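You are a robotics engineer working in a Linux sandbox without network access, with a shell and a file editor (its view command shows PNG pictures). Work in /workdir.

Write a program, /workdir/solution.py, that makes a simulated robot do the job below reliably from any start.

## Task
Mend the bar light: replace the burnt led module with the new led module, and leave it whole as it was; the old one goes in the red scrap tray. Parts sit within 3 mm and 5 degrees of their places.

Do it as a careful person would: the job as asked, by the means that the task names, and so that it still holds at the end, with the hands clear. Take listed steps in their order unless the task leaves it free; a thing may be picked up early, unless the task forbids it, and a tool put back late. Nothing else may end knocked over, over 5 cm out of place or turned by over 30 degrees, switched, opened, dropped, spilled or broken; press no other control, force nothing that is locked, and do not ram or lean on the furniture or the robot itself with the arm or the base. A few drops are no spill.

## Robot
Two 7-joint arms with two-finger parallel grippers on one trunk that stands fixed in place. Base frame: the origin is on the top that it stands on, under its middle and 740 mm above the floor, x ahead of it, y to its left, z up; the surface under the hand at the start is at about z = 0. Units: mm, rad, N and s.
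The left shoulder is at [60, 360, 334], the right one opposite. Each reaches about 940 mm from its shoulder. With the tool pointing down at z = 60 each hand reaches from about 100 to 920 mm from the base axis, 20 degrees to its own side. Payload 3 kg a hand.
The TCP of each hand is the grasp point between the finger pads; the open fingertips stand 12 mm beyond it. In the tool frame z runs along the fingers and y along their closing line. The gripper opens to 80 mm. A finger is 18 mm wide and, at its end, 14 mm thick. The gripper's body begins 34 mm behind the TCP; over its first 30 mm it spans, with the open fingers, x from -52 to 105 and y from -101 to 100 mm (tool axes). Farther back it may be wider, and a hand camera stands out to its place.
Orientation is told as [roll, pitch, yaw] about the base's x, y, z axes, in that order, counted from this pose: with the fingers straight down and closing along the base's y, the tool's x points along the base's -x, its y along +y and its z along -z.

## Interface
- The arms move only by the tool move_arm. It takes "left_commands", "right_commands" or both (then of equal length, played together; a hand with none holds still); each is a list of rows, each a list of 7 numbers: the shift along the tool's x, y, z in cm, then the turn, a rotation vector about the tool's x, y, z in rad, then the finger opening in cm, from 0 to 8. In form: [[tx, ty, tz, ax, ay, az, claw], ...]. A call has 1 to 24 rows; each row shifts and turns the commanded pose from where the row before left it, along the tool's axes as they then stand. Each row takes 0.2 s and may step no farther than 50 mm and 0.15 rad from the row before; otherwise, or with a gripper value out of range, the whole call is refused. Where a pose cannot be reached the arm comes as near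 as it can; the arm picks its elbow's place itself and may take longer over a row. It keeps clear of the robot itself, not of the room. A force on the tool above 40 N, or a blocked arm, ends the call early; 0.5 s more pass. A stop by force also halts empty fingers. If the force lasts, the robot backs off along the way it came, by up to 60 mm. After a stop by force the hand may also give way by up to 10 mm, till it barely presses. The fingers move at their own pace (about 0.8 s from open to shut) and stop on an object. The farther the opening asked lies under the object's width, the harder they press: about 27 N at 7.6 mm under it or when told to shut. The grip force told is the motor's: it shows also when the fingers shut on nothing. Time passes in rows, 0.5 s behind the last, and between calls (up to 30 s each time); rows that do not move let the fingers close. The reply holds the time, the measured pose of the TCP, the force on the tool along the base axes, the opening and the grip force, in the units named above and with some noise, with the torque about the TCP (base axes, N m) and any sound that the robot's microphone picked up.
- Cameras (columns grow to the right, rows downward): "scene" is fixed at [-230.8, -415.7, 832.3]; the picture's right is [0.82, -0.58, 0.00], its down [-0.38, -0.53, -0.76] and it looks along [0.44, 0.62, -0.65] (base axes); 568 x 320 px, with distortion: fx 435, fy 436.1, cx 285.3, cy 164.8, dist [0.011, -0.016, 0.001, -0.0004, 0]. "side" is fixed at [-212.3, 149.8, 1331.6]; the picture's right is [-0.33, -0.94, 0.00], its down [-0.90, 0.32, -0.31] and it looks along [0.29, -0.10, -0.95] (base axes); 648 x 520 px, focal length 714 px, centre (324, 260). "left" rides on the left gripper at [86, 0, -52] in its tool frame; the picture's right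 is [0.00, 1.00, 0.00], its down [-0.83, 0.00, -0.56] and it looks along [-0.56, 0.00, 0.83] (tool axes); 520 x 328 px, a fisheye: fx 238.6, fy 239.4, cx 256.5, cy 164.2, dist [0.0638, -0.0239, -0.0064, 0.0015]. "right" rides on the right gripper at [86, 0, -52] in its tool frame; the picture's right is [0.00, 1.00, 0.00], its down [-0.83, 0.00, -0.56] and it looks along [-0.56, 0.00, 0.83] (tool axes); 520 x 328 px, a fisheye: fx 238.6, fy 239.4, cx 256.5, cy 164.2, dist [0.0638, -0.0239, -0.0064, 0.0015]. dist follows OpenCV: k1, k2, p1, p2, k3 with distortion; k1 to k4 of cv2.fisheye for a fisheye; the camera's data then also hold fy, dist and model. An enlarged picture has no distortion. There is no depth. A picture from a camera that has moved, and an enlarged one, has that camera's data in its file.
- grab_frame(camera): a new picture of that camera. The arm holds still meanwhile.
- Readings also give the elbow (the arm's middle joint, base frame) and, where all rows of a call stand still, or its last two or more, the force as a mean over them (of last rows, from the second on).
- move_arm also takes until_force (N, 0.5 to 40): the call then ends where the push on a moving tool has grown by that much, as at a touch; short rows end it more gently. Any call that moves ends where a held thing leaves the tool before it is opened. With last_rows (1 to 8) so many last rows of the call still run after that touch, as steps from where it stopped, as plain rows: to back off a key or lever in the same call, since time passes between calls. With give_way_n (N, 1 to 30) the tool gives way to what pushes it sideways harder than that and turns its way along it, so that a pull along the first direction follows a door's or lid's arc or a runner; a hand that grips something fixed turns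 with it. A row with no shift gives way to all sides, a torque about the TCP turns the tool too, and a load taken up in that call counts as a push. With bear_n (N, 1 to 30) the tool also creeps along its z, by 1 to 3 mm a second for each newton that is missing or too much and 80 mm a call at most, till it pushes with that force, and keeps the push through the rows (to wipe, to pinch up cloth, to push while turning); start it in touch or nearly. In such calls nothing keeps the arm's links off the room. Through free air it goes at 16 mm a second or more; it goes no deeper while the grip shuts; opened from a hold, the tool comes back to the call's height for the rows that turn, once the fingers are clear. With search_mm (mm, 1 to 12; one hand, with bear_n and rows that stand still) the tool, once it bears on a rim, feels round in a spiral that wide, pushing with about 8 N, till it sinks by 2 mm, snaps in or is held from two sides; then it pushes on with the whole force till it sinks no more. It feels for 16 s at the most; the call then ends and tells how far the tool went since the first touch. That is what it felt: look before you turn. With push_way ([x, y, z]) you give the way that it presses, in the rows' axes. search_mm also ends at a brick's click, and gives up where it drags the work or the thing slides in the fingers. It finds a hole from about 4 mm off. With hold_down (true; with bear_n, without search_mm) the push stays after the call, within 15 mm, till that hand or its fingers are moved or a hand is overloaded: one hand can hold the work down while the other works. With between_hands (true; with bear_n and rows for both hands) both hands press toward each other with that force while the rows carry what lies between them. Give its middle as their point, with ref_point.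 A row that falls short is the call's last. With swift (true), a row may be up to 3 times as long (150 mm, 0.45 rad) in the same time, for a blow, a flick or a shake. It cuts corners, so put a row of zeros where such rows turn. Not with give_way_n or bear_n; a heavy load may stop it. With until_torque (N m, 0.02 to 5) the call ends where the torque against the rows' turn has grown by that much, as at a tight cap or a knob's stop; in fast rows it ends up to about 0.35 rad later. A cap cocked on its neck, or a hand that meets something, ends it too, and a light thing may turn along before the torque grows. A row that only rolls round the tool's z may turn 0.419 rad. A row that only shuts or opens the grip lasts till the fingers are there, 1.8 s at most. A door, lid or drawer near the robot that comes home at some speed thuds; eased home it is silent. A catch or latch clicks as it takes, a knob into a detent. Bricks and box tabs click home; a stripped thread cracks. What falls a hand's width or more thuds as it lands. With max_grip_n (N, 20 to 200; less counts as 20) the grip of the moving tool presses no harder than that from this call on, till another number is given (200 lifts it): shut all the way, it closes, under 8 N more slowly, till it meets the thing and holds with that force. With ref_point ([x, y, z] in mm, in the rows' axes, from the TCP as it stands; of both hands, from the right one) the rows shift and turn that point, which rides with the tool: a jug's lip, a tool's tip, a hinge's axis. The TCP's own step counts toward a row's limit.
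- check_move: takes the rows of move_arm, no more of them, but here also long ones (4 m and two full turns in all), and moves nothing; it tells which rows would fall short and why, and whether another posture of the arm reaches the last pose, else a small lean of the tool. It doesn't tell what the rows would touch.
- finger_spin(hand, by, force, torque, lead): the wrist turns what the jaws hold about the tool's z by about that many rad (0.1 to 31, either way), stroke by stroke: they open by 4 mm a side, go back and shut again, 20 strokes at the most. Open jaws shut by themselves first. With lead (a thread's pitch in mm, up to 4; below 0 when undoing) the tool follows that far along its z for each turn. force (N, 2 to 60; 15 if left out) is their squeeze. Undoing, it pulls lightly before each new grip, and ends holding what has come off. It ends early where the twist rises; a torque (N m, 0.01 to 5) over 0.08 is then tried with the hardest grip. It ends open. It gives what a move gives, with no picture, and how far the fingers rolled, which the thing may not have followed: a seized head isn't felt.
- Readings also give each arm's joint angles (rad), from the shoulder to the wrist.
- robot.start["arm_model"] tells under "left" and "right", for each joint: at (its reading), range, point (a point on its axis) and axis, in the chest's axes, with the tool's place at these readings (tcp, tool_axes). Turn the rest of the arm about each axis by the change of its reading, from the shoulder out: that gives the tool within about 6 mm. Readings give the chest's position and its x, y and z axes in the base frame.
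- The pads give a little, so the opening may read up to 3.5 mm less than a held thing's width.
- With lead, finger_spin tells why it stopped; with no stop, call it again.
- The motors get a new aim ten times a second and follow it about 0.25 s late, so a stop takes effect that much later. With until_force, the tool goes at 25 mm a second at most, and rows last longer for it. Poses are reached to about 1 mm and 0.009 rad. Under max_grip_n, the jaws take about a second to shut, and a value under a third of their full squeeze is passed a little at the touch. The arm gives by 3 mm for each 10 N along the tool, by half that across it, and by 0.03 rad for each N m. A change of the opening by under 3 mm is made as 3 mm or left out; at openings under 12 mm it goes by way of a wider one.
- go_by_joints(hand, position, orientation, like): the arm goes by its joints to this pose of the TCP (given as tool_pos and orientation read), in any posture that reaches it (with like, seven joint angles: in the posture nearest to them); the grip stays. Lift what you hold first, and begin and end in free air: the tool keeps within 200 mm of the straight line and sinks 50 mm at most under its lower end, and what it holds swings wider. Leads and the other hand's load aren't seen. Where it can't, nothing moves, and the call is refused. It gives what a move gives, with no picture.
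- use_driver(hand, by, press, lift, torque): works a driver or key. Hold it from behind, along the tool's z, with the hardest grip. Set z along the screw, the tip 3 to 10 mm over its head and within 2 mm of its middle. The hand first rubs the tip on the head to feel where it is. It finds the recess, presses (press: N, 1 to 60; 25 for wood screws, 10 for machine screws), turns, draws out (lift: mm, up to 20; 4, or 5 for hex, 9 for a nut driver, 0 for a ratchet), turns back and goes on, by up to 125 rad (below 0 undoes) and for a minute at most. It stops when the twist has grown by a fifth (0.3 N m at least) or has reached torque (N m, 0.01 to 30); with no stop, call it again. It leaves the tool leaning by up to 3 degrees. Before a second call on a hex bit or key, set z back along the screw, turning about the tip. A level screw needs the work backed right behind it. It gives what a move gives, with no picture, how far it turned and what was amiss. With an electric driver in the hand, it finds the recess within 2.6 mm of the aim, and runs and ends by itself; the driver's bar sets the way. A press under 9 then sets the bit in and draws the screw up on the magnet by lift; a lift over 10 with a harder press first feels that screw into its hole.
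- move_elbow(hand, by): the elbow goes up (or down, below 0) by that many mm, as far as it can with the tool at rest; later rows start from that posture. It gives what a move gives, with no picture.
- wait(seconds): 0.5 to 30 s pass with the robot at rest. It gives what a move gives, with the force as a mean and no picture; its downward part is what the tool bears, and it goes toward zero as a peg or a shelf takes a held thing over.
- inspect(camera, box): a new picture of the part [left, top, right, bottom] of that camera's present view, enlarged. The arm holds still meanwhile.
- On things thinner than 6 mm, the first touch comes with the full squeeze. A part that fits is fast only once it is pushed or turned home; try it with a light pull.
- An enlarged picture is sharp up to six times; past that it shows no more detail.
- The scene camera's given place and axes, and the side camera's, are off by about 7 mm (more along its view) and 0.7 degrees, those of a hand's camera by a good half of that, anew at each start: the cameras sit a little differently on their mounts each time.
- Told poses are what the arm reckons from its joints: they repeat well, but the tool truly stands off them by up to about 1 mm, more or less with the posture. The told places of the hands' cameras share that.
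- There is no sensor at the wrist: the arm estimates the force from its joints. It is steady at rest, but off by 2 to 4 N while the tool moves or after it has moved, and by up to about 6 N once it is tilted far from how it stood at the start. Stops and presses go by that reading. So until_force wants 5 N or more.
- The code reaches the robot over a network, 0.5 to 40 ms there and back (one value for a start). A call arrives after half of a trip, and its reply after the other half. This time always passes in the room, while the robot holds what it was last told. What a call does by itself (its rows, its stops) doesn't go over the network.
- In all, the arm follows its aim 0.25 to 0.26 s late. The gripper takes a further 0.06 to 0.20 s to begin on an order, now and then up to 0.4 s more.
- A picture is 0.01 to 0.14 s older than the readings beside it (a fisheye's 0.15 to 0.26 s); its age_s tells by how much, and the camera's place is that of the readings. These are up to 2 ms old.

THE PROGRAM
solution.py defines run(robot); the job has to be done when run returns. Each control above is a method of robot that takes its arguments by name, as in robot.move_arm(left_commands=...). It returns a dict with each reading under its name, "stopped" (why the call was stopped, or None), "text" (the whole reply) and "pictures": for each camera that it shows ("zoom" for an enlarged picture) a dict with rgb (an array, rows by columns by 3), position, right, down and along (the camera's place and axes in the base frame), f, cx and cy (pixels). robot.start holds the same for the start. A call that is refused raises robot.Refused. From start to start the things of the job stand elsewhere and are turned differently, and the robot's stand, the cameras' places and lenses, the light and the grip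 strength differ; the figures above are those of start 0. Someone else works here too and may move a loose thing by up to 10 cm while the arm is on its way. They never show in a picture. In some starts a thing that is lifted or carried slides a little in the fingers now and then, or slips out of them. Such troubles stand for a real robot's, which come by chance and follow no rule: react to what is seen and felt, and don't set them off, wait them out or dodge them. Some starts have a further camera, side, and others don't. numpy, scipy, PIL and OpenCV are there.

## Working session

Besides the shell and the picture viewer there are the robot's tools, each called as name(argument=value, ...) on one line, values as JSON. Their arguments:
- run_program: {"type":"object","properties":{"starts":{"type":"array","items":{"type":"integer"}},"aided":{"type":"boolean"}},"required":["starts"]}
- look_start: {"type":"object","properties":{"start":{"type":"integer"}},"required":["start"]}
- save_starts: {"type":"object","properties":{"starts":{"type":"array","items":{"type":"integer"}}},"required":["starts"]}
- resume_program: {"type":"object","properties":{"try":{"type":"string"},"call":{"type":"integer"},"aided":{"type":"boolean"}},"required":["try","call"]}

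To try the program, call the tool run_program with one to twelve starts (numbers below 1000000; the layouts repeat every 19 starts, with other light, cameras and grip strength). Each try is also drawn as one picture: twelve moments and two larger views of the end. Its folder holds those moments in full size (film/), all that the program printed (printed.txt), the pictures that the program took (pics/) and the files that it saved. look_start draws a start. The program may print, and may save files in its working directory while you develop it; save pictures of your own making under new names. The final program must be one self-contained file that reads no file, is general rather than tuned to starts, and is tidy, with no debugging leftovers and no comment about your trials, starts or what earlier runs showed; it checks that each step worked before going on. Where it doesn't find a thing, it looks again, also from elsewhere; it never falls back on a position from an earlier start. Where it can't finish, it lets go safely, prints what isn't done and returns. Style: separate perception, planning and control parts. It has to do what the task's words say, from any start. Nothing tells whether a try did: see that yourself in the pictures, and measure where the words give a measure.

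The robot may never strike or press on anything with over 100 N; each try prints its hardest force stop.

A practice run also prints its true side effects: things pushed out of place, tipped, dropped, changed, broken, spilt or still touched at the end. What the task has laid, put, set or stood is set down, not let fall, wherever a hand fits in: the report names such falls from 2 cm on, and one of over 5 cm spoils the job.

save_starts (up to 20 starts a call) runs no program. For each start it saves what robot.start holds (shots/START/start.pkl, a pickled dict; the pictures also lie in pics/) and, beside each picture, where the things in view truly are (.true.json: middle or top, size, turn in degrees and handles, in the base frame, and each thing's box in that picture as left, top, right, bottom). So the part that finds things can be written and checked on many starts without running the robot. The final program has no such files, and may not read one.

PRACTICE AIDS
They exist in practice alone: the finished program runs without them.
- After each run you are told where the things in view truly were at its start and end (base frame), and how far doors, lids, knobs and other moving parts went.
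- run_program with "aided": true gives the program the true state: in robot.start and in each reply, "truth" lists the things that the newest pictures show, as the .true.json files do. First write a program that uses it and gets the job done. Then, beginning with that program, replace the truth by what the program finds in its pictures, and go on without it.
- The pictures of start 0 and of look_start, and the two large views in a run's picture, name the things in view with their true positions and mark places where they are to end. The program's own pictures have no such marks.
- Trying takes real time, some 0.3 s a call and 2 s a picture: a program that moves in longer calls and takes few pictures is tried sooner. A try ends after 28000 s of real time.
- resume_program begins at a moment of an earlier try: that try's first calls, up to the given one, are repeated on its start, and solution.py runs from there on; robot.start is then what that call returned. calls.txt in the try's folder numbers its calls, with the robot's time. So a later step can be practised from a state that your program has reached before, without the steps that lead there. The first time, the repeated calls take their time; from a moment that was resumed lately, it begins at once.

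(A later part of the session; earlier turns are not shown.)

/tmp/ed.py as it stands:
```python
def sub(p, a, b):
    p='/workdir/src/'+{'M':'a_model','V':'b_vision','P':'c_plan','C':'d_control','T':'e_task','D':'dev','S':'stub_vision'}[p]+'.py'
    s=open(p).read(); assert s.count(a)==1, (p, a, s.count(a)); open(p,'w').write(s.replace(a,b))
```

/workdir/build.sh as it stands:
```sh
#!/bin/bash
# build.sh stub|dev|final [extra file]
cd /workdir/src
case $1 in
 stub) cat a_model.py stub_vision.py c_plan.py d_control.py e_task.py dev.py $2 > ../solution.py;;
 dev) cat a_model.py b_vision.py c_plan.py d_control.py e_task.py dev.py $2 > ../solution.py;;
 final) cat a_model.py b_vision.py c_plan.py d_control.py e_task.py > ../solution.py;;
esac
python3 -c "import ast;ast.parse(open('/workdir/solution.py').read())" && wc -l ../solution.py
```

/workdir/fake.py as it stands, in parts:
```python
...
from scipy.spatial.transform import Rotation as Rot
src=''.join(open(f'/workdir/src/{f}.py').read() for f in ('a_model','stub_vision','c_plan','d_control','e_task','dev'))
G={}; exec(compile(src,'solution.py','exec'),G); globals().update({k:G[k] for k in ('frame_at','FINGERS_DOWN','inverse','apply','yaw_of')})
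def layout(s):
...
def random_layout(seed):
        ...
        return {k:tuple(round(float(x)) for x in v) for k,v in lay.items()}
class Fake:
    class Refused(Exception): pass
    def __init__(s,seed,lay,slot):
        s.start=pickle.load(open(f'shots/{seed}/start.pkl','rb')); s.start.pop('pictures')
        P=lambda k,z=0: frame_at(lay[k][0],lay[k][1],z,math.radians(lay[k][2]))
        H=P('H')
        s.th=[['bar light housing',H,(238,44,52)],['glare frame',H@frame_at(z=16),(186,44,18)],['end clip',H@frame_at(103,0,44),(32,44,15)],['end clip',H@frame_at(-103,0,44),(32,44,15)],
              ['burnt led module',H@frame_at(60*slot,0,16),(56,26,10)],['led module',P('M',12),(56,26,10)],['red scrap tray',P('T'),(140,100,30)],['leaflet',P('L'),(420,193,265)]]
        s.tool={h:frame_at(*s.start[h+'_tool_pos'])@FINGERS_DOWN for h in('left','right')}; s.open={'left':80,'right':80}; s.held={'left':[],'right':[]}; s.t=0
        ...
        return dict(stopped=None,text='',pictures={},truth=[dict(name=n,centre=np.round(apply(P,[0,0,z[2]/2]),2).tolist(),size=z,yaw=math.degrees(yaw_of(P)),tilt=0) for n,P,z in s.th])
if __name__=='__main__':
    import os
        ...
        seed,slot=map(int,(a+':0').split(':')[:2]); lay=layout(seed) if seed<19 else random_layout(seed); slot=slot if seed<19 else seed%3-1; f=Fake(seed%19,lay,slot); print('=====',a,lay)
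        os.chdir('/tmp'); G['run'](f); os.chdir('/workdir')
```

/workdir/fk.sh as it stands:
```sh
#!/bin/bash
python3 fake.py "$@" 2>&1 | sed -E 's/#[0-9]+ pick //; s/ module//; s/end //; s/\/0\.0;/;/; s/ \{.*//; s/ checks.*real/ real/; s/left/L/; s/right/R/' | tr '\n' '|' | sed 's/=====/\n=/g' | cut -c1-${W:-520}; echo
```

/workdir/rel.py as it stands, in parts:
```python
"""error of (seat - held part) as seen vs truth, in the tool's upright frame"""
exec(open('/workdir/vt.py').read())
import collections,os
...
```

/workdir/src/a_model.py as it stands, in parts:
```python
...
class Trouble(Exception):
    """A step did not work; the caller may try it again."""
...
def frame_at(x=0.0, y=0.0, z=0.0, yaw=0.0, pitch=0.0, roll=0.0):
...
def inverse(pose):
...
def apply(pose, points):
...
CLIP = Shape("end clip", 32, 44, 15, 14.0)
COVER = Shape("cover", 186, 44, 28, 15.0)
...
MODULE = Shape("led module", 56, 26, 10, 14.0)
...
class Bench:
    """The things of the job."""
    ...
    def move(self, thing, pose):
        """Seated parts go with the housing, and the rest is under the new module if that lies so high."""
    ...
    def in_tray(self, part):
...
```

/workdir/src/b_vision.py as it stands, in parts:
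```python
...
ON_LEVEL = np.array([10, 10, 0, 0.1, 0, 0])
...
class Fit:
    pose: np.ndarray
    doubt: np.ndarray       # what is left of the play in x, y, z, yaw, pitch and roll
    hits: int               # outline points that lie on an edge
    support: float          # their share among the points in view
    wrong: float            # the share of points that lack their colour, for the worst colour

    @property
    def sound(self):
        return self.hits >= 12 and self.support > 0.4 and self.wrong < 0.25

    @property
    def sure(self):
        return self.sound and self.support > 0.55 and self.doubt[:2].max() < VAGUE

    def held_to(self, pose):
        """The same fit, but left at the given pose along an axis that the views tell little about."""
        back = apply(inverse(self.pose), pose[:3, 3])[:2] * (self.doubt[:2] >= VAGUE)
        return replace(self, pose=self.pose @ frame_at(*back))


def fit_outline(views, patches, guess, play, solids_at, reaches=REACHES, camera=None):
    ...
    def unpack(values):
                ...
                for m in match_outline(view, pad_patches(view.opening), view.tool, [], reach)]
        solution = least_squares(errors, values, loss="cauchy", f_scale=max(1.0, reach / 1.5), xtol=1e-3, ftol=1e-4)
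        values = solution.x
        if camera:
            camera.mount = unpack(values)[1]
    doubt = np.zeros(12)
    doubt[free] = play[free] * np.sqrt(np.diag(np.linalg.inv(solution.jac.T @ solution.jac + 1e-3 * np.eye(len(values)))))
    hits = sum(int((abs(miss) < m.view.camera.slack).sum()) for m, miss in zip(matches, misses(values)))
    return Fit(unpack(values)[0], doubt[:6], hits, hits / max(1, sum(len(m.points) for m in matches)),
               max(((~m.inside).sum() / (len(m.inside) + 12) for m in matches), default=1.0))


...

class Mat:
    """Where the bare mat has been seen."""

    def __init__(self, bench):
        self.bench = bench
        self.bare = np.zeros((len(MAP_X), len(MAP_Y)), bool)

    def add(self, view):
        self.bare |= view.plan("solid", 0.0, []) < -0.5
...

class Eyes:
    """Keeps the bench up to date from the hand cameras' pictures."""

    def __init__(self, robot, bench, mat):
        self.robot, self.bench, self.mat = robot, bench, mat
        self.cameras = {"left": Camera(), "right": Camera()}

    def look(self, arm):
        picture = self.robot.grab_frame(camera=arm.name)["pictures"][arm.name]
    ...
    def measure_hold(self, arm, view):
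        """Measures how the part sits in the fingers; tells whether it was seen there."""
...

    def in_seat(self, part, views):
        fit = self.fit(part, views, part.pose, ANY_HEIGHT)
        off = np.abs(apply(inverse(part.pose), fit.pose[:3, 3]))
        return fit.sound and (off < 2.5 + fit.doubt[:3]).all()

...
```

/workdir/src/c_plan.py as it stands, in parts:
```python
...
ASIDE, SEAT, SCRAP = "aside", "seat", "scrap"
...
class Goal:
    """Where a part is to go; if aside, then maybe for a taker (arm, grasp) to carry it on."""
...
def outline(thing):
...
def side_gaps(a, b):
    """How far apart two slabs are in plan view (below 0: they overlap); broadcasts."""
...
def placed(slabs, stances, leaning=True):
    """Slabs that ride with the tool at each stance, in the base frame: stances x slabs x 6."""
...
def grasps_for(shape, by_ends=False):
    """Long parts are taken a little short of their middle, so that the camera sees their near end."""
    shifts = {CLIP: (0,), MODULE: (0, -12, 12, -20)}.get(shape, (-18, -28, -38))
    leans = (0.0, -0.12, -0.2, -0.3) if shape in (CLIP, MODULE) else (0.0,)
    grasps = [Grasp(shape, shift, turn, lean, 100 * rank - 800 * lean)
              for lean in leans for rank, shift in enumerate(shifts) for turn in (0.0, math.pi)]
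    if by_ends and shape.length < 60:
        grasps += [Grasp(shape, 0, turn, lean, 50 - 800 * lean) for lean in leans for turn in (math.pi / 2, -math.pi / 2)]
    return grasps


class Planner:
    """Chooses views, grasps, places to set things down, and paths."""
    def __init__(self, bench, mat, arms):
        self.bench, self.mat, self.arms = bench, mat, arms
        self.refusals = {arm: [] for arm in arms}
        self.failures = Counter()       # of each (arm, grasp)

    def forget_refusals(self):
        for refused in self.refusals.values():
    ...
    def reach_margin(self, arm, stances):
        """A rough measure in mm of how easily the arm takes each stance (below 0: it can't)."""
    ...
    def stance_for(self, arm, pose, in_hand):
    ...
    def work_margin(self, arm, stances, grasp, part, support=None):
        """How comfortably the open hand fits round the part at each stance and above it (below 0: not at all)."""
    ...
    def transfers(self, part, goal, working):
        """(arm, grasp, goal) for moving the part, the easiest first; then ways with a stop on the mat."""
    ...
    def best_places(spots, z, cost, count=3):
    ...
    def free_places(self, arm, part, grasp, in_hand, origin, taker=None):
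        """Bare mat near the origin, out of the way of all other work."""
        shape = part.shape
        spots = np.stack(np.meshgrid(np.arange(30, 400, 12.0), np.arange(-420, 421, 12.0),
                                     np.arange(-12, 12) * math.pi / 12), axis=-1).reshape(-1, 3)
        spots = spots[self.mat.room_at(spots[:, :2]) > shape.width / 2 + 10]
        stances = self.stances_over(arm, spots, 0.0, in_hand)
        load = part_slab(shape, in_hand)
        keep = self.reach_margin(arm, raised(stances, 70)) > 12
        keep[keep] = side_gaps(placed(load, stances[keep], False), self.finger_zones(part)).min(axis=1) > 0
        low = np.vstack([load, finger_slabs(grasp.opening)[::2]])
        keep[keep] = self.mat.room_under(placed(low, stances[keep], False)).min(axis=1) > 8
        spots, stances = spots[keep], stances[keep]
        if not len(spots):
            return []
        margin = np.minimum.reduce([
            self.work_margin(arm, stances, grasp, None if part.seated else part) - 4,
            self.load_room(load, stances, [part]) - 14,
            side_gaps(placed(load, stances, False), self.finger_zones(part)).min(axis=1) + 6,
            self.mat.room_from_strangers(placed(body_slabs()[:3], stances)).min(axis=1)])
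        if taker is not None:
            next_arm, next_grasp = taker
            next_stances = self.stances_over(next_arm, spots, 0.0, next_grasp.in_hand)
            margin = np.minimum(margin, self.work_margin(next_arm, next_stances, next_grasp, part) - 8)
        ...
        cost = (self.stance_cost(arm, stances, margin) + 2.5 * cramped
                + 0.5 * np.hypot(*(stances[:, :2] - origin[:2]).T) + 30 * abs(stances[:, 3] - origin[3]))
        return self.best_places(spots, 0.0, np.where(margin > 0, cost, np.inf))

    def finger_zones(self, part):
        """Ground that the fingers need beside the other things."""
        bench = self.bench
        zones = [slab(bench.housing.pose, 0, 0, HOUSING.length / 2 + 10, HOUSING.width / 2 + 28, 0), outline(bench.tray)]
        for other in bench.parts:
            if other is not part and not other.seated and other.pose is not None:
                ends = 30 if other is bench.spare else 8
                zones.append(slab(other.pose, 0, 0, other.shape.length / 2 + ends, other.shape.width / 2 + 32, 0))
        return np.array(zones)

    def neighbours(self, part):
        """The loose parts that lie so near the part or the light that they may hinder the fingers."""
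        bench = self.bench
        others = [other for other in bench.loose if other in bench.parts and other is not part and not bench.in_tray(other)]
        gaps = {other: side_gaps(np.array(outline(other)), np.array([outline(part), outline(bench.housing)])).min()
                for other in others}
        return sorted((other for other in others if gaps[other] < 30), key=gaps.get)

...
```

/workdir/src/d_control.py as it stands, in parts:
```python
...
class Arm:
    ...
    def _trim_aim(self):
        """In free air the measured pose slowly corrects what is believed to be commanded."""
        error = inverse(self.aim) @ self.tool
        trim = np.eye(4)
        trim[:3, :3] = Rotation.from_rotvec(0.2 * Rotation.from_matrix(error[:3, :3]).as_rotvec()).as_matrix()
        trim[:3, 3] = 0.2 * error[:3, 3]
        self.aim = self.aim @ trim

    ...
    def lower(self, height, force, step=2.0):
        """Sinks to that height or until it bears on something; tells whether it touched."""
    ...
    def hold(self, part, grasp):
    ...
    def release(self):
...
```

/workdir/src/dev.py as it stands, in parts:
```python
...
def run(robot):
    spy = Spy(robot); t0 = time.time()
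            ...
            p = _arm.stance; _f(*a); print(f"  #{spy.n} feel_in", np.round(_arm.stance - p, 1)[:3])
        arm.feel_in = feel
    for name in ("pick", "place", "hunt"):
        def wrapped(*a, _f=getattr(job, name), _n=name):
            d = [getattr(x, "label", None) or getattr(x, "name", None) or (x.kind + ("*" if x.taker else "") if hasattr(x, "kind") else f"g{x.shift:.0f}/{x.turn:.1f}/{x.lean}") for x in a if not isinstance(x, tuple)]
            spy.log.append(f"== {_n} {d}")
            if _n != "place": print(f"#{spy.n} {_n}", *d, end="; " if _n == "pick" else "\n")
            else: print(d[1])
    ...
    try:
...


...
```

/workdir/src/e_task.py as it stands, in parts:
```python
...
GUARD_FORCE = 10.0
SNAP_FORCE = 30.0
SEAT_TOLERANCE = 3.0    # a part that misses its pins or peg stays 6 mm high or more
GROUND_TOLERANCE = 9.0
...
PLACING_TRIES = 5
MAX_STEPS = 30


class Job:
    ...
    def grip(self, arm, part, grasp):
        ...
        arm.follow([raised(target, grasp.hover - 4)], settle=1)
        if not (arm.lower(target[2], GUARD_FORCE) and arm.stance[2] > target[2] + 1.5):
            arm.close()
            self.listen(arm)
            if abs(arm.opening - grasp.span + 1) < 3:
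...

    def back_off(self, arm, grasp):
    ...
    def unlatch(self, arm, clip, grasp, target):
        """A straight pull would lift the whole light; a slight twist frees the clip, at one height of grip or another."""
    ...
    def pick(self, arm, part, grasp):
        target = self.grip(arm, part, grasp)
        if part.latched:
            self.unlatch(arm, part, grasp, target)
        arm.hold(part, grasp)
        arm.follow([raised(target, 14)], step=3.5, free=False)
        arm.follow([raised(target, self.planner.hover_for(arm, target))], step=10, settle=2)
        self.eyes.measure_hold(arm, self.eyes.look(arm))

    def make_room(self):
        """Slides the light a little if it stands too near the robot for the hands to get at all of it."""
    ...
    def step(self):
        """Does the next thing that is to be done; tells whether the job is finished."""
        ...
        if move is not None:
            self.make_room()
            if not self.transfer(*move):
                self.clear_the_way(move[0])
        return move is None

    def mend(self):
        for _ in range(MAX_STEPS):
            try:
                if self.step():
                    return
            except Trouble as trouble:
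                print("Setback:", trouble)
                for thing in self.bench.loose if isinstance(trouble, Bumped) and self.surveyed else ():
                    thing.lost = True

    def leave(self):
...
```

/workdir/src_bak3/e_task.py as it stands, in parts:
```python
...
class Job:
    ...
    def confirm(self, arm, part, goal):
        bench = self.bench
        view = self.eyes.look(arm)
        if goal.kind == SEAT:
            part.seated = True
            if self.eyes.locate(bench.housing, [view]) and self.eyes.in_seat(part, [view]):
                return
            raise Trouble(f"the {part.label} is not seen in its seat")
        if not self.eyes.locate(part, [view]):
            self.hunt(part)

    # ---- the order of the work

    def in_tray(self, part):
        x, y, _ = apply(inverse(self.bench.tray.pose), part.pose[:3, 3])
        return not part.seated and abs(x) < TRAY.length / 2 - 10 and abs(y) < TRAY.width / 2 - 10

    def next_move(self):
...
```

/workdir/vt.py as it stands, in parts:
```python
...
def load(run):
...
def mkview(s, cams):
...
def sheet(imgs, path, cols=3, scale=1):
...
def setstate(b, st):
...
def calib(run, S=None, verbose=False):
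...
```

View /workdir/runs/031_start25/film/05_91s.png

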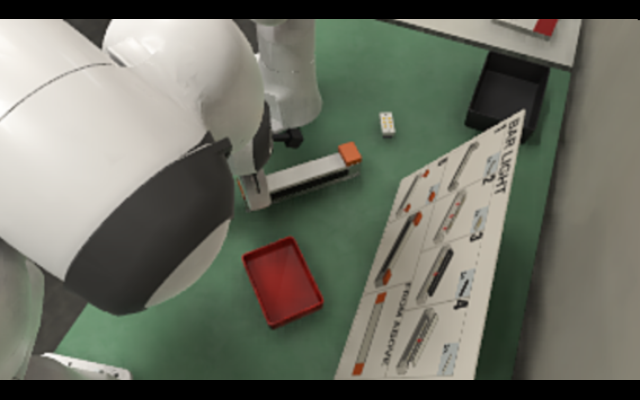

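```bash
cd /workdir && mkdir -p maps && cat > /tmp/t28.py <<'EOF'
exec(open('/workdir/vt.py').read())
import os
ims=[]
for k in range(19):
    run=[r for r in sorted(os.listdir('runs')) if r.endswith('start%d'%(k+19)) and r[:3] in ('024','025','031')][0]
    S=load(run); eyes,_=calib(run,S); b=eyes.bench
    for s in S:
        if "survey" not in s["stack"]: break
        st=s["state"]; setstate(b,st); eyes.mat.add(mkview(s,eyes.cameras))
    names=setstate(b,s["state"])
    np.save(f'maps/{k}.npy',eyes.mat.bare)
    im=np.repeat(eyes.mat.bare[::-1,::-1,None],3,2).astype(np.uint8)*160; im=np.ascontiguousarray(im)
    for kk,t in [x for x in names.items() if x[1].pose is not None]:
        c=apply(t.pose,np.array([(-1,-1,0),(1,-1,0),(1,1,0),(-1,1,0)])*[t.shape.length/2,t.shape.width/2,0])
        cv2.polylines(im,[(np.c_[600-c[:,1],570-c[:,0]]/3).astype(np.int32)],True,(255,0,0),1)
    cv2.putText(im,str(k),(5,200),0,0.7,(0,255,0),2); ims.append(im)
sheet(ims,'v/a.png',cols=4)
EOF
python3 /tmp/t28.py
```

```text
(no output)
```

View /workdir/v/a.png

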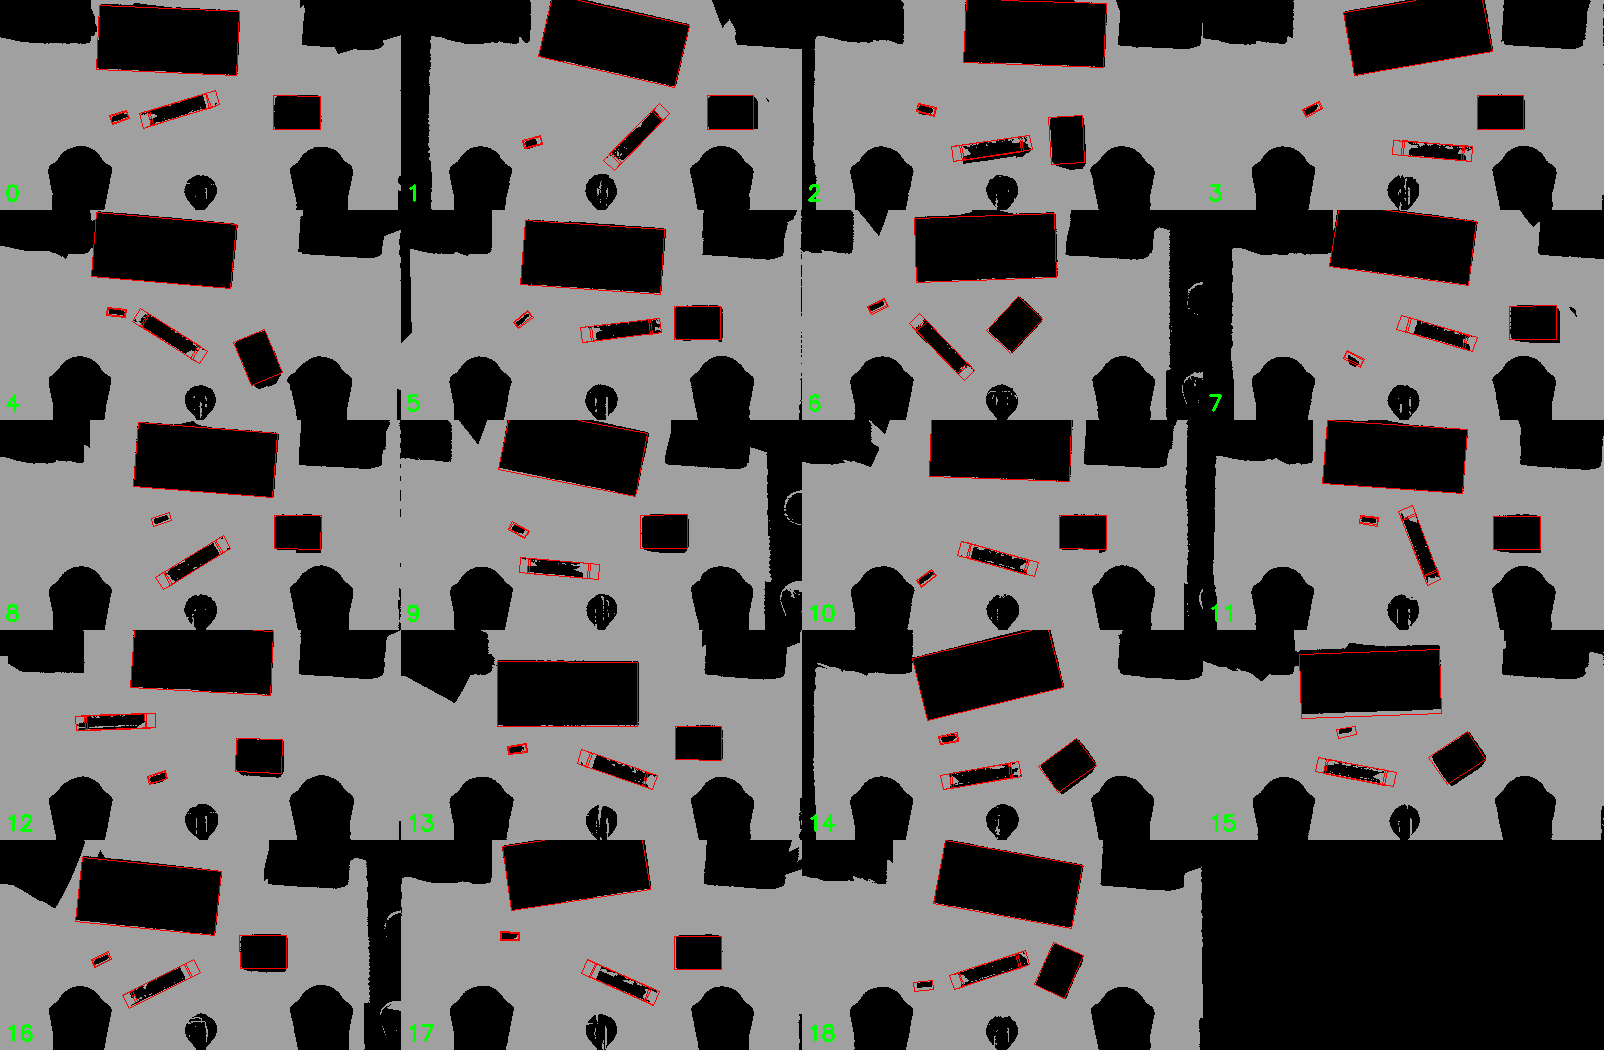

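```bash
cd /workdir && python3 - <<'EOF'
import re
s=open('src/stub_vision.py').read()
i=s.index('class Mat:'); j=s.index('class Eyes:')
s=s[:i]+s[j:]
open('src/stub_vision.py','w').write(s)
f=open('fake.py').read()
f=f.replace("""src=''.join(open(f'/workdir/src/{f}.py').read() for f in ('a_model','stub_vision','c_plan','d_control','e_task','dev'))""",
"""src=''.join(open(f'/workdir/src/{f}.py').read() for f in ('a_model','b_vision','stub_vision','c_plan','d_control','e_task','dev'))""")
f=f.replace("class Fake:","""def bare_map(seed,lay):
    if seed<19: return np.load(f'/workdir/maps/{seed}.npy')
    rng=np.random.default_rng(seed+1); X,Y=np.meshgrid(G['MAP_X'],G['MAP_Y'],indexing='ij'); pg=G['point_gaps']
    bare=np.ones(X.shape,bool)
    for c,r in (((0,0),50),((45,360),88),((45,-360),88)): bare&=np.hypot(X-c[0],Y-c[1])>r
    bare&=~((X<50)&(abs(abs(Y)-360)<85))
    bare&=~((X>425)&(Y<-rng.uniform(190,400)))&~((X>440)&(Y>rng.uniform(260,450)))
    for k,h in dict(H=(100,16),M=(26,10),T=(70,50),L=(210,96.5)).items():
        bare&=pg(np.array([lay[k][0],lay[k][1],math.radians(lay[k][2]),*h]),(X,Y))>0
    return bare
class Fake:""")
f=f.replace("os.chdir('/tmp');","B=bare_map(seed,lay); G['Mat'].__init__=lambda m,b: m.__dict__.update(bench=b,bare=B); os.chdir('/tmp');")
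open('fake.py','w').write(f)
b=open('build.sh').read().replace('a_model.py stub_vision.py','a_model.py b_vision.py stub_vision.py'); open('build.sh','w').write(b)
EOF
time (W=330 ./fk.sh 0 1 2 3 4 5 6 7 8 9 > /tmp/f1.txt & W=330 ./fk.sh 10 11 12 13 14 15 16 17 18 > /tmp/f2.txt; wait); cat /tmp/f1.txt /tmp/f2.txt
```

```text
= 0|L clip g0/0.0; aside|R clip g0/0.0; aside|R cover g-18/3.1; aside|slot 0|L burnt g0/0.0; scrap|R new g0/3.1; seat|R cover g-18/3.1; seat|L clip g0/0.0; seat|R clip g0/0.0; seat|UNDONE: []|calls 233 real 5 cpu 6|
= 1|L clip g0/0.0; aside|R clip g0/0.0; aside|L cover g-18/0.0; aside|slot 0|L burnt g-12/0.0; scrap|R new g0/3.1/-0.12; aside*|L new g0/0.0; seat|L cover g-18/0.0; seat|L clip g0/0.0; seat|R clip g0/0.0; seat|UNDONE: []|calls 257 real 20 cpu 25|
= 2|L clip g0/0.0; aside|R clip g0/0.0; aside|R cover g-18/3.1; aside|slot 0|L burnt g0/0.0; scrap|R new g0/3.1; seat|R cover g-18/3.1; seat|L clip g0/0.0; seat|R clip g0/0.0; seat|UNDONE: []|calls 255 real 7 cpu 32|
= 3|L clip g0/0.0/-0.12; aside|L clip g0/3.1; aside|L cover g-18/0.0; aside|slot 0|L burnt g0/0.0; scrap|R new g12/3.1; seat|L cover g-18/0.0; seat|L clip g0/0.0/-0.12; seat|L clip g0/3.1; seat|UNDONE: []|calls 232 real 5 cpu 37|
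= 4|L clip g0/0.0; aside|R clip g0/0.0; aside|R cover g-18/3.1; aside|slot 0|L burnt g0/0.0; scrap|R new g0/3.1; seat|R cover g-18/3.1; seat|R clip g0/3.1; seat|R clip g0/0.0; seat|UNDONE: []|calls 226 real 5 cpu 42|
= 5|L clip g0/0.0; aside|L clip g0/3.1; aside|R cover g-18/3.1; aside|slot 0|L burnt g0/0.0; scrap|R new g0/3.1; seat|R cover g-18/3.1; seat|L clip g0/0.0; seat|L clip g0/3.1; seat|UNDONE: []|calls 230 real 5 cpu 47|
= 6|R clip g0/0.0; aside|R clip g0/0.0; aside|Setback: neither arm could move the cover|Setback: neither arm could move the cover|Setback: the bar light was not where it had been|Setback: the fingers did not get hold of the cover|#126 hunt bar light|Setback: the fingers did not get hold of the cover|#140 hunt bar light|Setback: 
= 7|L clip g0/0.0; aside|L clip g0/3.1; aside|L cover g-18/0.0; aside|slot 0|L burnt g-12/0.0; scrap|R new g12/3.1; seat|L cover g-18/0.0; seat|L clip g0/0.0; seat|L clip g0/3.1; seat|UNDONE: []|calls 221 real 5 cpu 65|
= 8|R clip g0/3.1; aside|R clip g0/0.0; aside|L cover g-18/0.0; aside|slot 0|L burnt g0/0.0; scrap|L new g0/0.0; seat|L cover g-18/0.0; seat|R clip g0/3.1; seat|R clip g0/0.0; seat|UNDONE: []|calls 237 real 5 cpu 70|
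= 9|R clip g0/3.1; aside|R clip g0/0.0/-0.2; aside|R cover g-18/3.1; aside|slot 0|R burnt g0/3.1; aside*|L burnt g0/0.0; scrap|R new g0/3.1; seat|R cover g-18/3.1; seat|R clip g0/3.1; seat|R clip g0/0.0/-0.2; seat|UNDONE: []|calls 256 real 8 cpu 78|


= 10|L clip g0/0.0; aside|R clip g0/0.0; aside|R cover g-18/3.1; aside|slot 0|L burnt g0/0.0; scrap|R new g-20/3.1/-0.12; seat|R cover g-18/3.1; seat|L clip g0/0.0; seat|R clip g0/0.0; seat|UNDONE: []|calls 236 real 6 cpu 6|
= 11|L clip g0/0.0; aside|L clip g0/0.0; aside|R cover g-18/3.1; aside|slot 0|L burnt g-12/0.0; scrap|L new g0/0.0; seat|R cover g-18/3.1; seat|L clip g0/0.0; seat|L clip g0/0.0; seat|UNDONE: []|calls 228 real 6 cpu 12|
= 12|L clip g0/0.0; aside|R clip g0/0.0; aside|R cover g-18/3.1; aside|slot 0|R burnt g0/3.1; aside*|L burnt g0/0.0; scrap|R new g0/3.1; seat|R cover g-18/3.1; seat|R clip g0/3.1; seat|R clip g0/0.0; seat|UNDONE: []|calls 246 real 8 cpu 20|
= 13|L clip g0/0.0; aside|R clip g0/0.0; aside|R cover g-18/3.1; aside|slot 0|L burnt g0/0.0; scrap|R new g0/1.6; aside*|R new g0/3.1; seat|R cover g-18/3.1; seat|L clip g0/0.0; seat|R clip g0/0.0; seat|UNDONE: []|calls 259 real 19 cpu 39|
= 14|L clip g0/0.0; aside|R clip g0/0.0; aside|R cover g-18/3.1; aside|slot 0|L burnt g0/0.0; scrap|R new g0/1.6; aside*|R new g0/3.1; seat|R cover g-18/3.1; seat|R clip g0/3.1; seat|R clip g0/0.0; seat|UNDONE: []|calls 248 real 18 cpu 56|
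= 15|R clip g0/3.1; aside|R clip g0/0.0/-0.12; aside|R cover g-18/3.1; aside|slot 0|R burnt g0/3.1; aside*|L burnt g0/3.1; scrap|R new g0/1.6; aside*|R new g0/3.1; seat|R cover g-18/3.1; seat|R clip g0/3.1; seat|R clip g0/0.0/-0.12; seat|UNDONE: []|calls 282 real 30 cpu 86|
= 16|L clip g0/0.0; aside|R clip g0/0.0/-0.2; aside|R cover g-18/3.1; aside|slot 0|L burnt g-20/3.1/-0.12; scrap|R new g0/3.1/-0.12; seat|R cover g-18/3.1; seat|L clip g0/0.0; seat|R clip g0/0.0/-0.2; seat|UNDONE: []|calls 239 real 7 cpu 93|
= 17|L clip g0/0.0; aside|L clip g0/3.1; aside|L cover g-18/0.0; aside|slot 0|L burnt g0/0.0; scrap|R new g0/1.6; aside*|R new g0/3.1; seat|L cover g-18/0.0; seat|L clip g0/0.0; seat|L clip g0/3.1; seat|UNDONE: []|calls 242 real 7 cpu 100|
= 18|L clip g0/0.0; aside|R clip g0/0.0; aside|R cover g-18/3.1; aside|slot 0|L burnt g0/0.0; scrap|R new g-12/3.1/-0.12; seat|R cover g-18/3.1; seat|L clip g0/0.0; seat|R clip g0/0.0; seat|UNDONE: []|calls 234 real 5 cpu 105|

real	1m45.408s
user	2m55.833s
sys	0m7.462s
```

```bash
cd /workdir && python3 - <<'EOF'
exec(open('/tmp/ed.py').read())
sub('P','''        self.failures = Counter()       # of each (arm, grasp)
''','''        self.failures = Counter()       # of each (arm, grasp)
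        self.cover_ground = None        # where the cover is to lie while the light is open
''')
sub('P','''    leans = (0.0, -0.12, -0.2, -0.3) if shape in (CLIP, MODULE) else (0.0,)
''','''    leans = (0.0, -0.15) if shape is COVER else (0.0, -0.12, -0.2, -0.3)
''')
sub('P','''                + 0.5 * np.hypot(*(stances[:, :2] - origin[:2]).T) + 30 * abs(stances[:, 3] - origin[3]))
        return self.best_places(spots, 0.0, np.where(margin > 0, cost, np.inf))
''','''                + 0.5 * np.hypot(*(stances[:, :2] - origin[:2]).T) + 30 * abs(stances[:, 3] - origin[3]))
        if shape is CLIP and self.cover_ground is not None:
            cost += 500 * (side_gaps(placed(load, stances, False)[:, 0], self.cover_ground) < 33)
        return self.best_places(spots, 0.0, np.where(margin > 0, cost, np.inf))

    def keep_ground_for_cover(self):
        """The cover needs most room, so its place is chosen before the clips are given theirs."""
        cover = self.bench.cover
        for arm, grasp, _ in islice(self.transfers(cover, Goal(ASIDE), None), 1):
            origin = self.stance_for(arm, cover.pose, grasp.in_hand)
            pose = self.free_places(arm, cover, grasp, grasp.in_hand, origin)[0][1]
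            self.cover_ground = np.array(outline(replace(cover, pose=pose)))
''')
sub('P','''        """The loose parts that lie so near the part or the light that they may hinder the fingers."""
        bench = self.bench
        others = [other for other in bench.loose if other in bench.parts and other is not part and not bench.in_tray(other)]
        gaps = {other: side_gaps(np.array(outline(other)), np.array([outline(part), outline(bench.housing)])).min()
                for other in others}
''','''        """The loose parts that lie so near the part, the light or the cover's ground that they may hinder."""
        bench = self.bench
        others = [other for other in bench.loose if other in bench.parts and other is not part and not bench.in_tray(other)]
        needed = [outline(part), outline(bench.housing)]
        if part is bench.cover and part.seated and self.cover_ground is not None:
            needed.append(self.cover_ground)
        gaps = {other: side_gaps(np.array(outline(other)), np.array(needed)).min() for other in others}
''')
sub('T','''            self.make_room()
            if not self.transfer''','''            self.make_room()
            if all(clip.seated for clip in self.bench.clips) and not self.bench.spare.seated:
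                self.planner.keep_ground_for_cover()
            if not self.transfer''')
# aim trimming
sub('C','''        """In free air the measured pose slowly corrects what is believed to be commanded."""''',
'''        """In free air the measured pose corrects what is believed to be commanded; small errors are mostly friction."""''')
sub('C','''        trim[:3, 3] = 0.2 * error[:3, 3]
''','''        trim[:3, 3] = error[:3, 3] * (1 - 0.8 / max(1.0, np.linalg.norm(error[:3, 3])))
''')
sub('T','''        if not (arm.lower(target[2], GUARD_FORCE) and arm.stance[2] > target[2] + 1.5):
''','''        arm.lower(target[2], GUARD_FORCE)
        if abs(arm.tool[2, 3] - target[2]) < GRIP_TOLERANCE:
''')
sub('T','''SEAT_TOLERANCE = 3.0 ''','''GRIP_TOLERANCE = 1.6    # lower down the fingertips would also catch what the part lies on
SEAT_TOLERANCE = 3.0 ''')
sub('T','''        if part.latched:
            self.unlatch(arm, part, grasp, target)
        arm.hold(part, grasp)
''','''        was_latched = part.latched
        if was_latched:
            self.unlatch(arm, part, grasp, target)
        arm.hold(part, grasp)
''')
sub('T','''        self.eyes.measure_hold(arm, self.eyes.look(arm))

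''','''        view = self.eyes.look(arm)
        self.eyes.measure_hold(arm, view)
        if was_latched and self.eyes.misses_light(view):
            self.put_back(arm, target)
            raise Trouble("the light did not stay where it stood as the clip was lifted")

    def put_back(self, arm, stance):
        part, grasp = arm.held, arm.grasp
        arm.lower(stance[2], GUARD_FORCE)
        arm.release()
        part.seated = self.bench.housing.lost = True
        self.planner.failures[arm, grasp] += 1
        self.back_off(arm, grasp)

''')
sub('V','''    def in_seat(self, part, views):''','''    def misses_light(self, view):
        """Whether the light ought to be seen in the view, but is not where it stood."""
        housing = self.bench.housing
        fit = self.fit(housing, [view], housing.pose, 0.2 * ON_LEVEL)
        return fit.support < 0.35 and fit.points >= 20

    def in_seat(self, part, views):''')
sub('V','''    hits: int               # outline points that lie on an edge
    support: float          # their share among the points in view
    wrong: float            # the share of points that lack their colour, for the worst colour

''','''    points: int             # outline points in view
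    hits: int               # those that lie on an edge
    wrong: float            # the share of points that lack their colour, for the worst colour

    @property
    def support(self):
        return self.hits / max(1, self.points)

''')
sub('V','''    return Fit(unpack(values)[0], doubt[:6], hits, hits / max(1, sum(len(m.points) for m in matches)),''',
'''    return Fit(unpack(values)[0], doubt[:6], sum(len(m.points) for m in matches), hits,''')
sub('S','''    def in_seat(self''','''    def misses_light(self, view): return False
    def in_seat(self''')
sub('T','''        for _ in range(MAX_STEPS):
            try:
                if self.step():
                    return
            except Trouble as trouble:
                print("Setback:", trouble)
                for thing in self.bench.loose if isinstance(trouble, Bumped) and self.surveyed else ():
                    thing.lost = True
''','''        bumps = 0
        for _ in range(MAX_STEPS):
            try:
                if bumps == MAX_BUMPS or self.step():
                    return
            except Bumped as trouble:
                print("Setback:", trouble)
                bumps += 1
                for thing in self.bench.loose:
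                    thing.lost = thing.pose is not None
            except Trouble as trouble:
                print("Setback:", trouble)
''')
sub('T','''MAX_STEPS = 30
''','''MAX_STEPS = 40
MAX_BUMPS = 4
''')
sub('D','''        arm.feel_in = feel
''','''        arm.feel_in = feel
        def trim(_f=arm._trim_aim, _arm=arm):
            e = inverse(_arm.aim) @ _arm.tool; _f()
            spy.log.append(f"      trim {np.round(e[:3, 3], 1).tolist()} {np.round(Rotation.from_matrix(e[:3, :3]).as_rotvec(), 4).tolist()}")
        arm._trim_aim = trim
''')
EOF
time (W=330 ./fk.sh 0 1 2 3 4 5 6 7 8 9 > /tmp/f1.txt & W=330 ./fk.sh 10 11 12 13 14 15 16 17 18 > /tmp/f2.txt; wait); cat /tmp/f1.txt /tmp/f2.txt | grep -E "Setback|cover g[-0-9./]*/-0.15|= 6|Error|UNDONE: \['"
```

```text
= 6|R clip g0/0.0; aside|R clip g0/0.0; aside|R cover g-18/0.0/-0.15; aside|slot 0|R burnt g0/3.1; scrap|R new g0/3.1; seat|R cover g-18/0.0/-0.15; seat|R clip g0/0.0; seat|R clip g0/0.0; seat|UNDONE: []|calls 233 real 13 cpu 52|
real	1m50.231s
user	2m52.963s
sys	0m7.630s
```

```bash
cd /workdir && time (W=420 timeout 560 ./fk.sh $(seq 100 134) > /tmp/f1.txt & W=420 timeout 560 ./fk.sh $(seq 135 169) > /tmp/f2.txt; wait); cat /tmp/f1.txt /tmp/f2.txt | grep -c "^="; cat /tmp/f1.txt /tmp/f2.txt | grep -E "Setback|Error|UNDONE: \['"; cat /tmp/f1.txt /tmp/f2.txt | grep -cE "cover g[-0-9./]*/-0.15"
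```

```text
70
= 112|L clip g0/0.0; aside|R clip g0/0.0; aside|L cover g-18/0.0; aside|slot 0|L burnt g-12/0.0; scrap|L cover g-18/0.0; aside|Setback: neither arm could move the new|#159 hunt new|L cover g-18/0.0; aside|Setback: neither arm could move the new|#189 hunt new|L cover g-18/0.0; aside|Setback: neither arm could move the new|#219 hunt new|L cover g-18/0.0; aside|Setback: neither arm could move the new|#249 hunt new|L cov
= 118|R clip g0/3.1; aside|R clip g0/0.0; aside|R cover g-18/3.1; aside|slot 0|R burnt g0/3.1; scrap|Setback: neither arm could move the new|#144 hunt new|Setback: neither arm could move the new|#154 hunt new|Setback: neither arm could move the new|#164 hunt new|Setback: neither arm could move the new|#174 hunt new|Setback: neither arm could move the new|#184 hunt new|Setback: neither arm could move the new|#194 hunt
= 121|L clip g0/0.0; aside|L clip g0/3.1; aside|R cover g-18/3.1; aside|slot 0|L burnt g0/0.0; scrap|Setback: neither arm could move the new|#149 hunt new|Setback: neither arm could move the new|#158 hunt new|L clip g0/3.1; aside|Setback: neither arm could move the new|#200 hunt new|Setback: neither arm could move the new|#211 hunt new|Setback: neither arm could move the new|#220 hunt new|Setback: neither arm could m
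= 123|L clip g0/0.0; aside|R clip g0/0.0; aside|L cover g-18/0.0; aside|slot -1|L burnt g0/3.1/-0.2; scrap|L clip g0/0.0; aside|Setback: neither arm could move the new|#160 hunt new|L clip g0/0.0; aside|Setback: neither arm could move the new|#190 hunt new|Setback: neither arm could move the new|#215 hunt new|Setback: neither arm could move the new|#225 hunt new|Setback: neither arm could move the new|#235 hunt new|S
= 144|L clip g0/0.0; aside|R clip g0/0.0/-0.12; aside|R cover g-18/3.1; aside|slot -1|R burnt g0/3.1; scrap|R clip g0/0.0; aside|Setback: neither arm could move the new|#155 hunt new|Setback: neither arm could move the new|#166 hunt new|Setback: neither arm could move the new|#176 hunt new|Setback: neither arm could move the new|#186 hunt new|Setback: neither arm could move the new|#196 hunt new|Setback: neither arm 
= 150|L clip g0/0.0; aside|R clip g0/0.0; aside|R cover g-18/3.1; aside|slot -1|R burnt g0/3.1; aside*|L burnt g0/3.1; scrap|Setback: neither arm could move the new|#158 hunt new|Setback: neither arm could move the new|#168 hunt new|R new g-20/3.1/-0.12; seat|R cover g-28/3.1; seat|R clip g0/3.1; seat|R clip g0/0.0; seat|UNDONE: []|calls 278 real 12 cpu 139|
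0
real	5m33.703s
user	9m29.267s
sys	0m25.994s
```

```bash
cd /workdir && cat > /tmp/t29.py <<'EOF'
import sys; sys.argv=sys.argv[:1]+sys.argv[1:]
exec(open('/workdir/fake.py').read().split("if __name__")[0]); globals().update({k:v for k,v in G.items() if k not in('run','__name__')})
ims=[]
for a in sys.argv[1:]:
    seed=int(a); lay=random_layout(seed) if seed>=19 else layout(seed); B=bare_map(seed,lay)
    P=lambda k,z=0: frame_at(lay[k][0],lay[k][1],z,math.radians(lay[k][2]))
    b=Bench(); b.move(b.housing,P('H')); b.move(b.spare,P('M',12.0)); b.move(b.tray,P('T')); b.move(b.leaflet,P('L'))
    print(seed,lay,"gap spare-leaflet %.0f"%side_gaps(np.array(outline(b.spare)),np.array(outline(b.leaflet))))
    class A: pass
    arms=[]
    for n,side in (("right",-1),("left",1)):
        q=A(); q.name=n; q.side=side; q.shoulder=np.array([60,360*side],float); q.held=None; arms.append(q)
    m=Mat(b); m.bare=B; PL=Planner(b,m,arms)
    for arm in arms:
        r=[]
        for g in grasps_for(MODULE,True):
            o=PL.stance_for(arm,b.spare.pose,g.in_hand); r.append((round(PL.work_margin(arm,o,g,b.spare,b.rest)[0],1),round(PL.reach_margin(arm,o)[0]),g.shift,round(g.turn,1),g.lean))
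        print("  ",arm.name,sorted(r)[::-1][:3])
    im=np.ascontiguousarray(np.repeat(B[::-1,::-1,None],3,2).astype(np.uint8)*160); cv2.putText(im,a,(5,200),0,0.7,(0,255,0),2); ims.append(im)
while len(ims)%3: ims.append(ims[0]*0)
cv2.imwrite('/workdir/v/a.png',np.vstack([np.hstack(ims[i:i+3]) for i in range(0,len(ims),3)]))
EOF
python3 /tmp/t29.py 112 118 121 123 144 150 13 14 15 17
```

```text
112 {'H': (167, 45, -84), 'M': (233, 343, -107), 'L': (388, 126, -89), 'T': (230, -390, -90)} gap spare-leaflet 42
   right [(np.float64(-21.1), 9, 0, -1.6, 0.0), (np.float64(-26.3), -25, -20, 0.0, 0.0), (np.float64(-27.4), -27, 12, 3.1, 0.0)]
   left [(np.float64(-49.8), -34, 0, -1.6, -0.3), (np.float64(-69.3), -52, 0, -1.6, -0.2), (np.float64(-74.1), -56, -20, 0.0, -0.3)]
118 {'H': (283, 232, -87), 'M': (136, 246, -119), 'L': (452, 137, -92), 'T': (128, -72, 65)} gap spare-leaflet 199
   right [(np.float64(-5.3), -5, 0, -1.6, -0.3), (np.float64(-9.3), -9, 0, -1.6, -0.2), (np.float64(-17.6), -13, 0, -1.6, -0.12)]
   left [(np.float64(-84.4), -65, 0, -1.6, -0.3), (np.float64(-88.2), -68, -20, 3.1, -0.3), (np.float64(-93.0), -72, -12, 3.1, -0.3)]
121 {'H': (248, -93, -49), 'M': (240, 279, -99), 'L': (414, 153, -86), 'T': (138, -177, -96)} gap spare-leaflet 49
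   right [(np.float64(-7.2), 1, -20, 3.1, 0.0), (np.float64(-7.5), 4, -20, 3.1, -0.12), (np.float64(-7.9), 6, -20, 3.1, -0.2)]
   left [(np.float64(-37.2), -15, 0, -1.6, -0.3), (np.float64(-48.9), -34, 0, -1.6, -0.2), (np.float64(-51.4), -35, -20, 3.1, -0.3)]
123 {'H': (140, 45, -94), 'M': (261, 149, -120), 'L': (440, 9, -80), 'T': (230, -390, -90)} gap spare-leaflet 28
   right [(np.float64(-2.1), 9, 0, 1.6, -0.3), (np.float64(-3.0), 95, -20, 3.1, 0.0), (np.float64(-4.6), 12, 0, 1.6, -0.2)]
   left [(np.float64(-3.0), -1, -20, 3.1, 0.0), (np.float64(-5.9), -6, -12, 3.1, -0.12), (np.float64(-6.6), 15, 12, 0.0, 0.0)]
144 {'H': (220, 136, -82), 'M': (234, 326, -76), 'L': (410, 119, -80), 'T': (186, -70, 160)} gap spare-leaflet 26
   right [(np.float64(-3.0), 12, 0, -1.6, 0.0), (np.float64(-13.0), 27, 0, -1.6, -0.12), (np.float64(-21.5), -21, 12, 0.0, -0.2)]
   left [(np.float64(-49.7), -34, 0, -1.6, -0.3), (np.float64(-58.6), -43, -20, 3.1, -0.3), (np.float64(-63.3), -46, -12, 3.1, -0.3)]
150 {'H': (172, 137, -123), 'M': (157, 256, -86), 'L': (418, 18, -97), 'T': (132, -169, 63)} gap spare-leaflet 173
   right [(np.float64(-5.5), 10, -20, 3.1, -0.12), (np.float64(-5.7), 4, -12, 3.1, -0.12), (np.float64(-7.4), 13, -20, 3.1, -0.2)]
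   left [(np.float64(-69.3), -51, -20, 3.1, -0.3), (np.float64(-75.4), -57, -12, 3.1, -0.3), (np.float64(-84.2), -65, 0, 3.1, -0.3)]
13 {'H': (152.0, -48.0, -109.0), 'T': (230.0, -290.0, -90.0), 'M': (214.0, 252.0, -82.0), 'L': (379.0, 101.0, -90.0)} gap spare-leaflet 52
   right [(np.float64(8.7), 10, 0, 1.6, 0.0), (np.float64(-7.1), 6, 0, 1.6, -0.12), (np.float64(-9.0), -9, -20, 0.0, 0.0)]
   left [(np.float64(-35.0), -24, -20, 3.1, -0.3), (np.float64(-41.0), -26, -12, 3.1, -0.3), (np.float64(-47.6), -32, 0, -1.6, -0.3)]
14 {'H': (133.0, 63.0, -80.0), 'T': (163.0, -197.0, -53.0), 'M': (243.0, 159.0, -80.0), 'L': (439.0, 41.0, -76.0)} gap spare-leaflet 50
   right [(np.float64(8.0), 76, 0, 1.6, 0.0), (np.float64(-3.3), 72, 0, 1.6, -0.12), (np.float64(-7.1), 69, 0, 1.6, -0.2)]
   left [(np.float64(-12.3), 3, 12, 0.0, 0.0), (np.float64(-13.5), -12, -20, 3.1, -0.2), (np.float64(-14.1), -13, -12, 3.1, -0.2)]
15 {'H': (145.0, 143.0, -101.0), 'T': (185.0, -164.0, 123.0), 'M': (267.0, 173.0, -80.0), 'L': (417.0, 100.0, -88.0)} gap spare-leaflet 34
   right [(np.float64(11.7), 84, 0, 1.6, -0.12), (np.float64(9.4), 89, 0, 1.6, 0.0), (np.float64(3.8), 80, 0, 1.6, -0.2)]
   left [(np.float64(-11.6), 1, 0, 1.6, 0.0), (np.float64(-24.9), -12, 0, 1.6, -0.12), (np.float64(-26.1), -13, -20, 0.0, 0.0)]
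17 {'H': (142.0, -57.0, -114.0), 'T': (230.0, -290.0, -90.0), 'M': (280.0, 273.0, -92.0), 'L': (483.0, 75.0, -81.0)} gap spare-leaflet 62
   right [(np.float64(18.8), 19, 0, 1.6, 0.0), (np.float64(13.3), 13, 0, 1.6, -0.12), (np.float64(10.0), 10, 0, 1.6, -0.2)]
   left [(np.float64(-23.3), -22, 0, 3.1, -0.3), (np.float64(-23.9), -1, 0, -1.6, -0.2), (np.float64(-25.1), -22, -20, 3.1, -0.2)]
```

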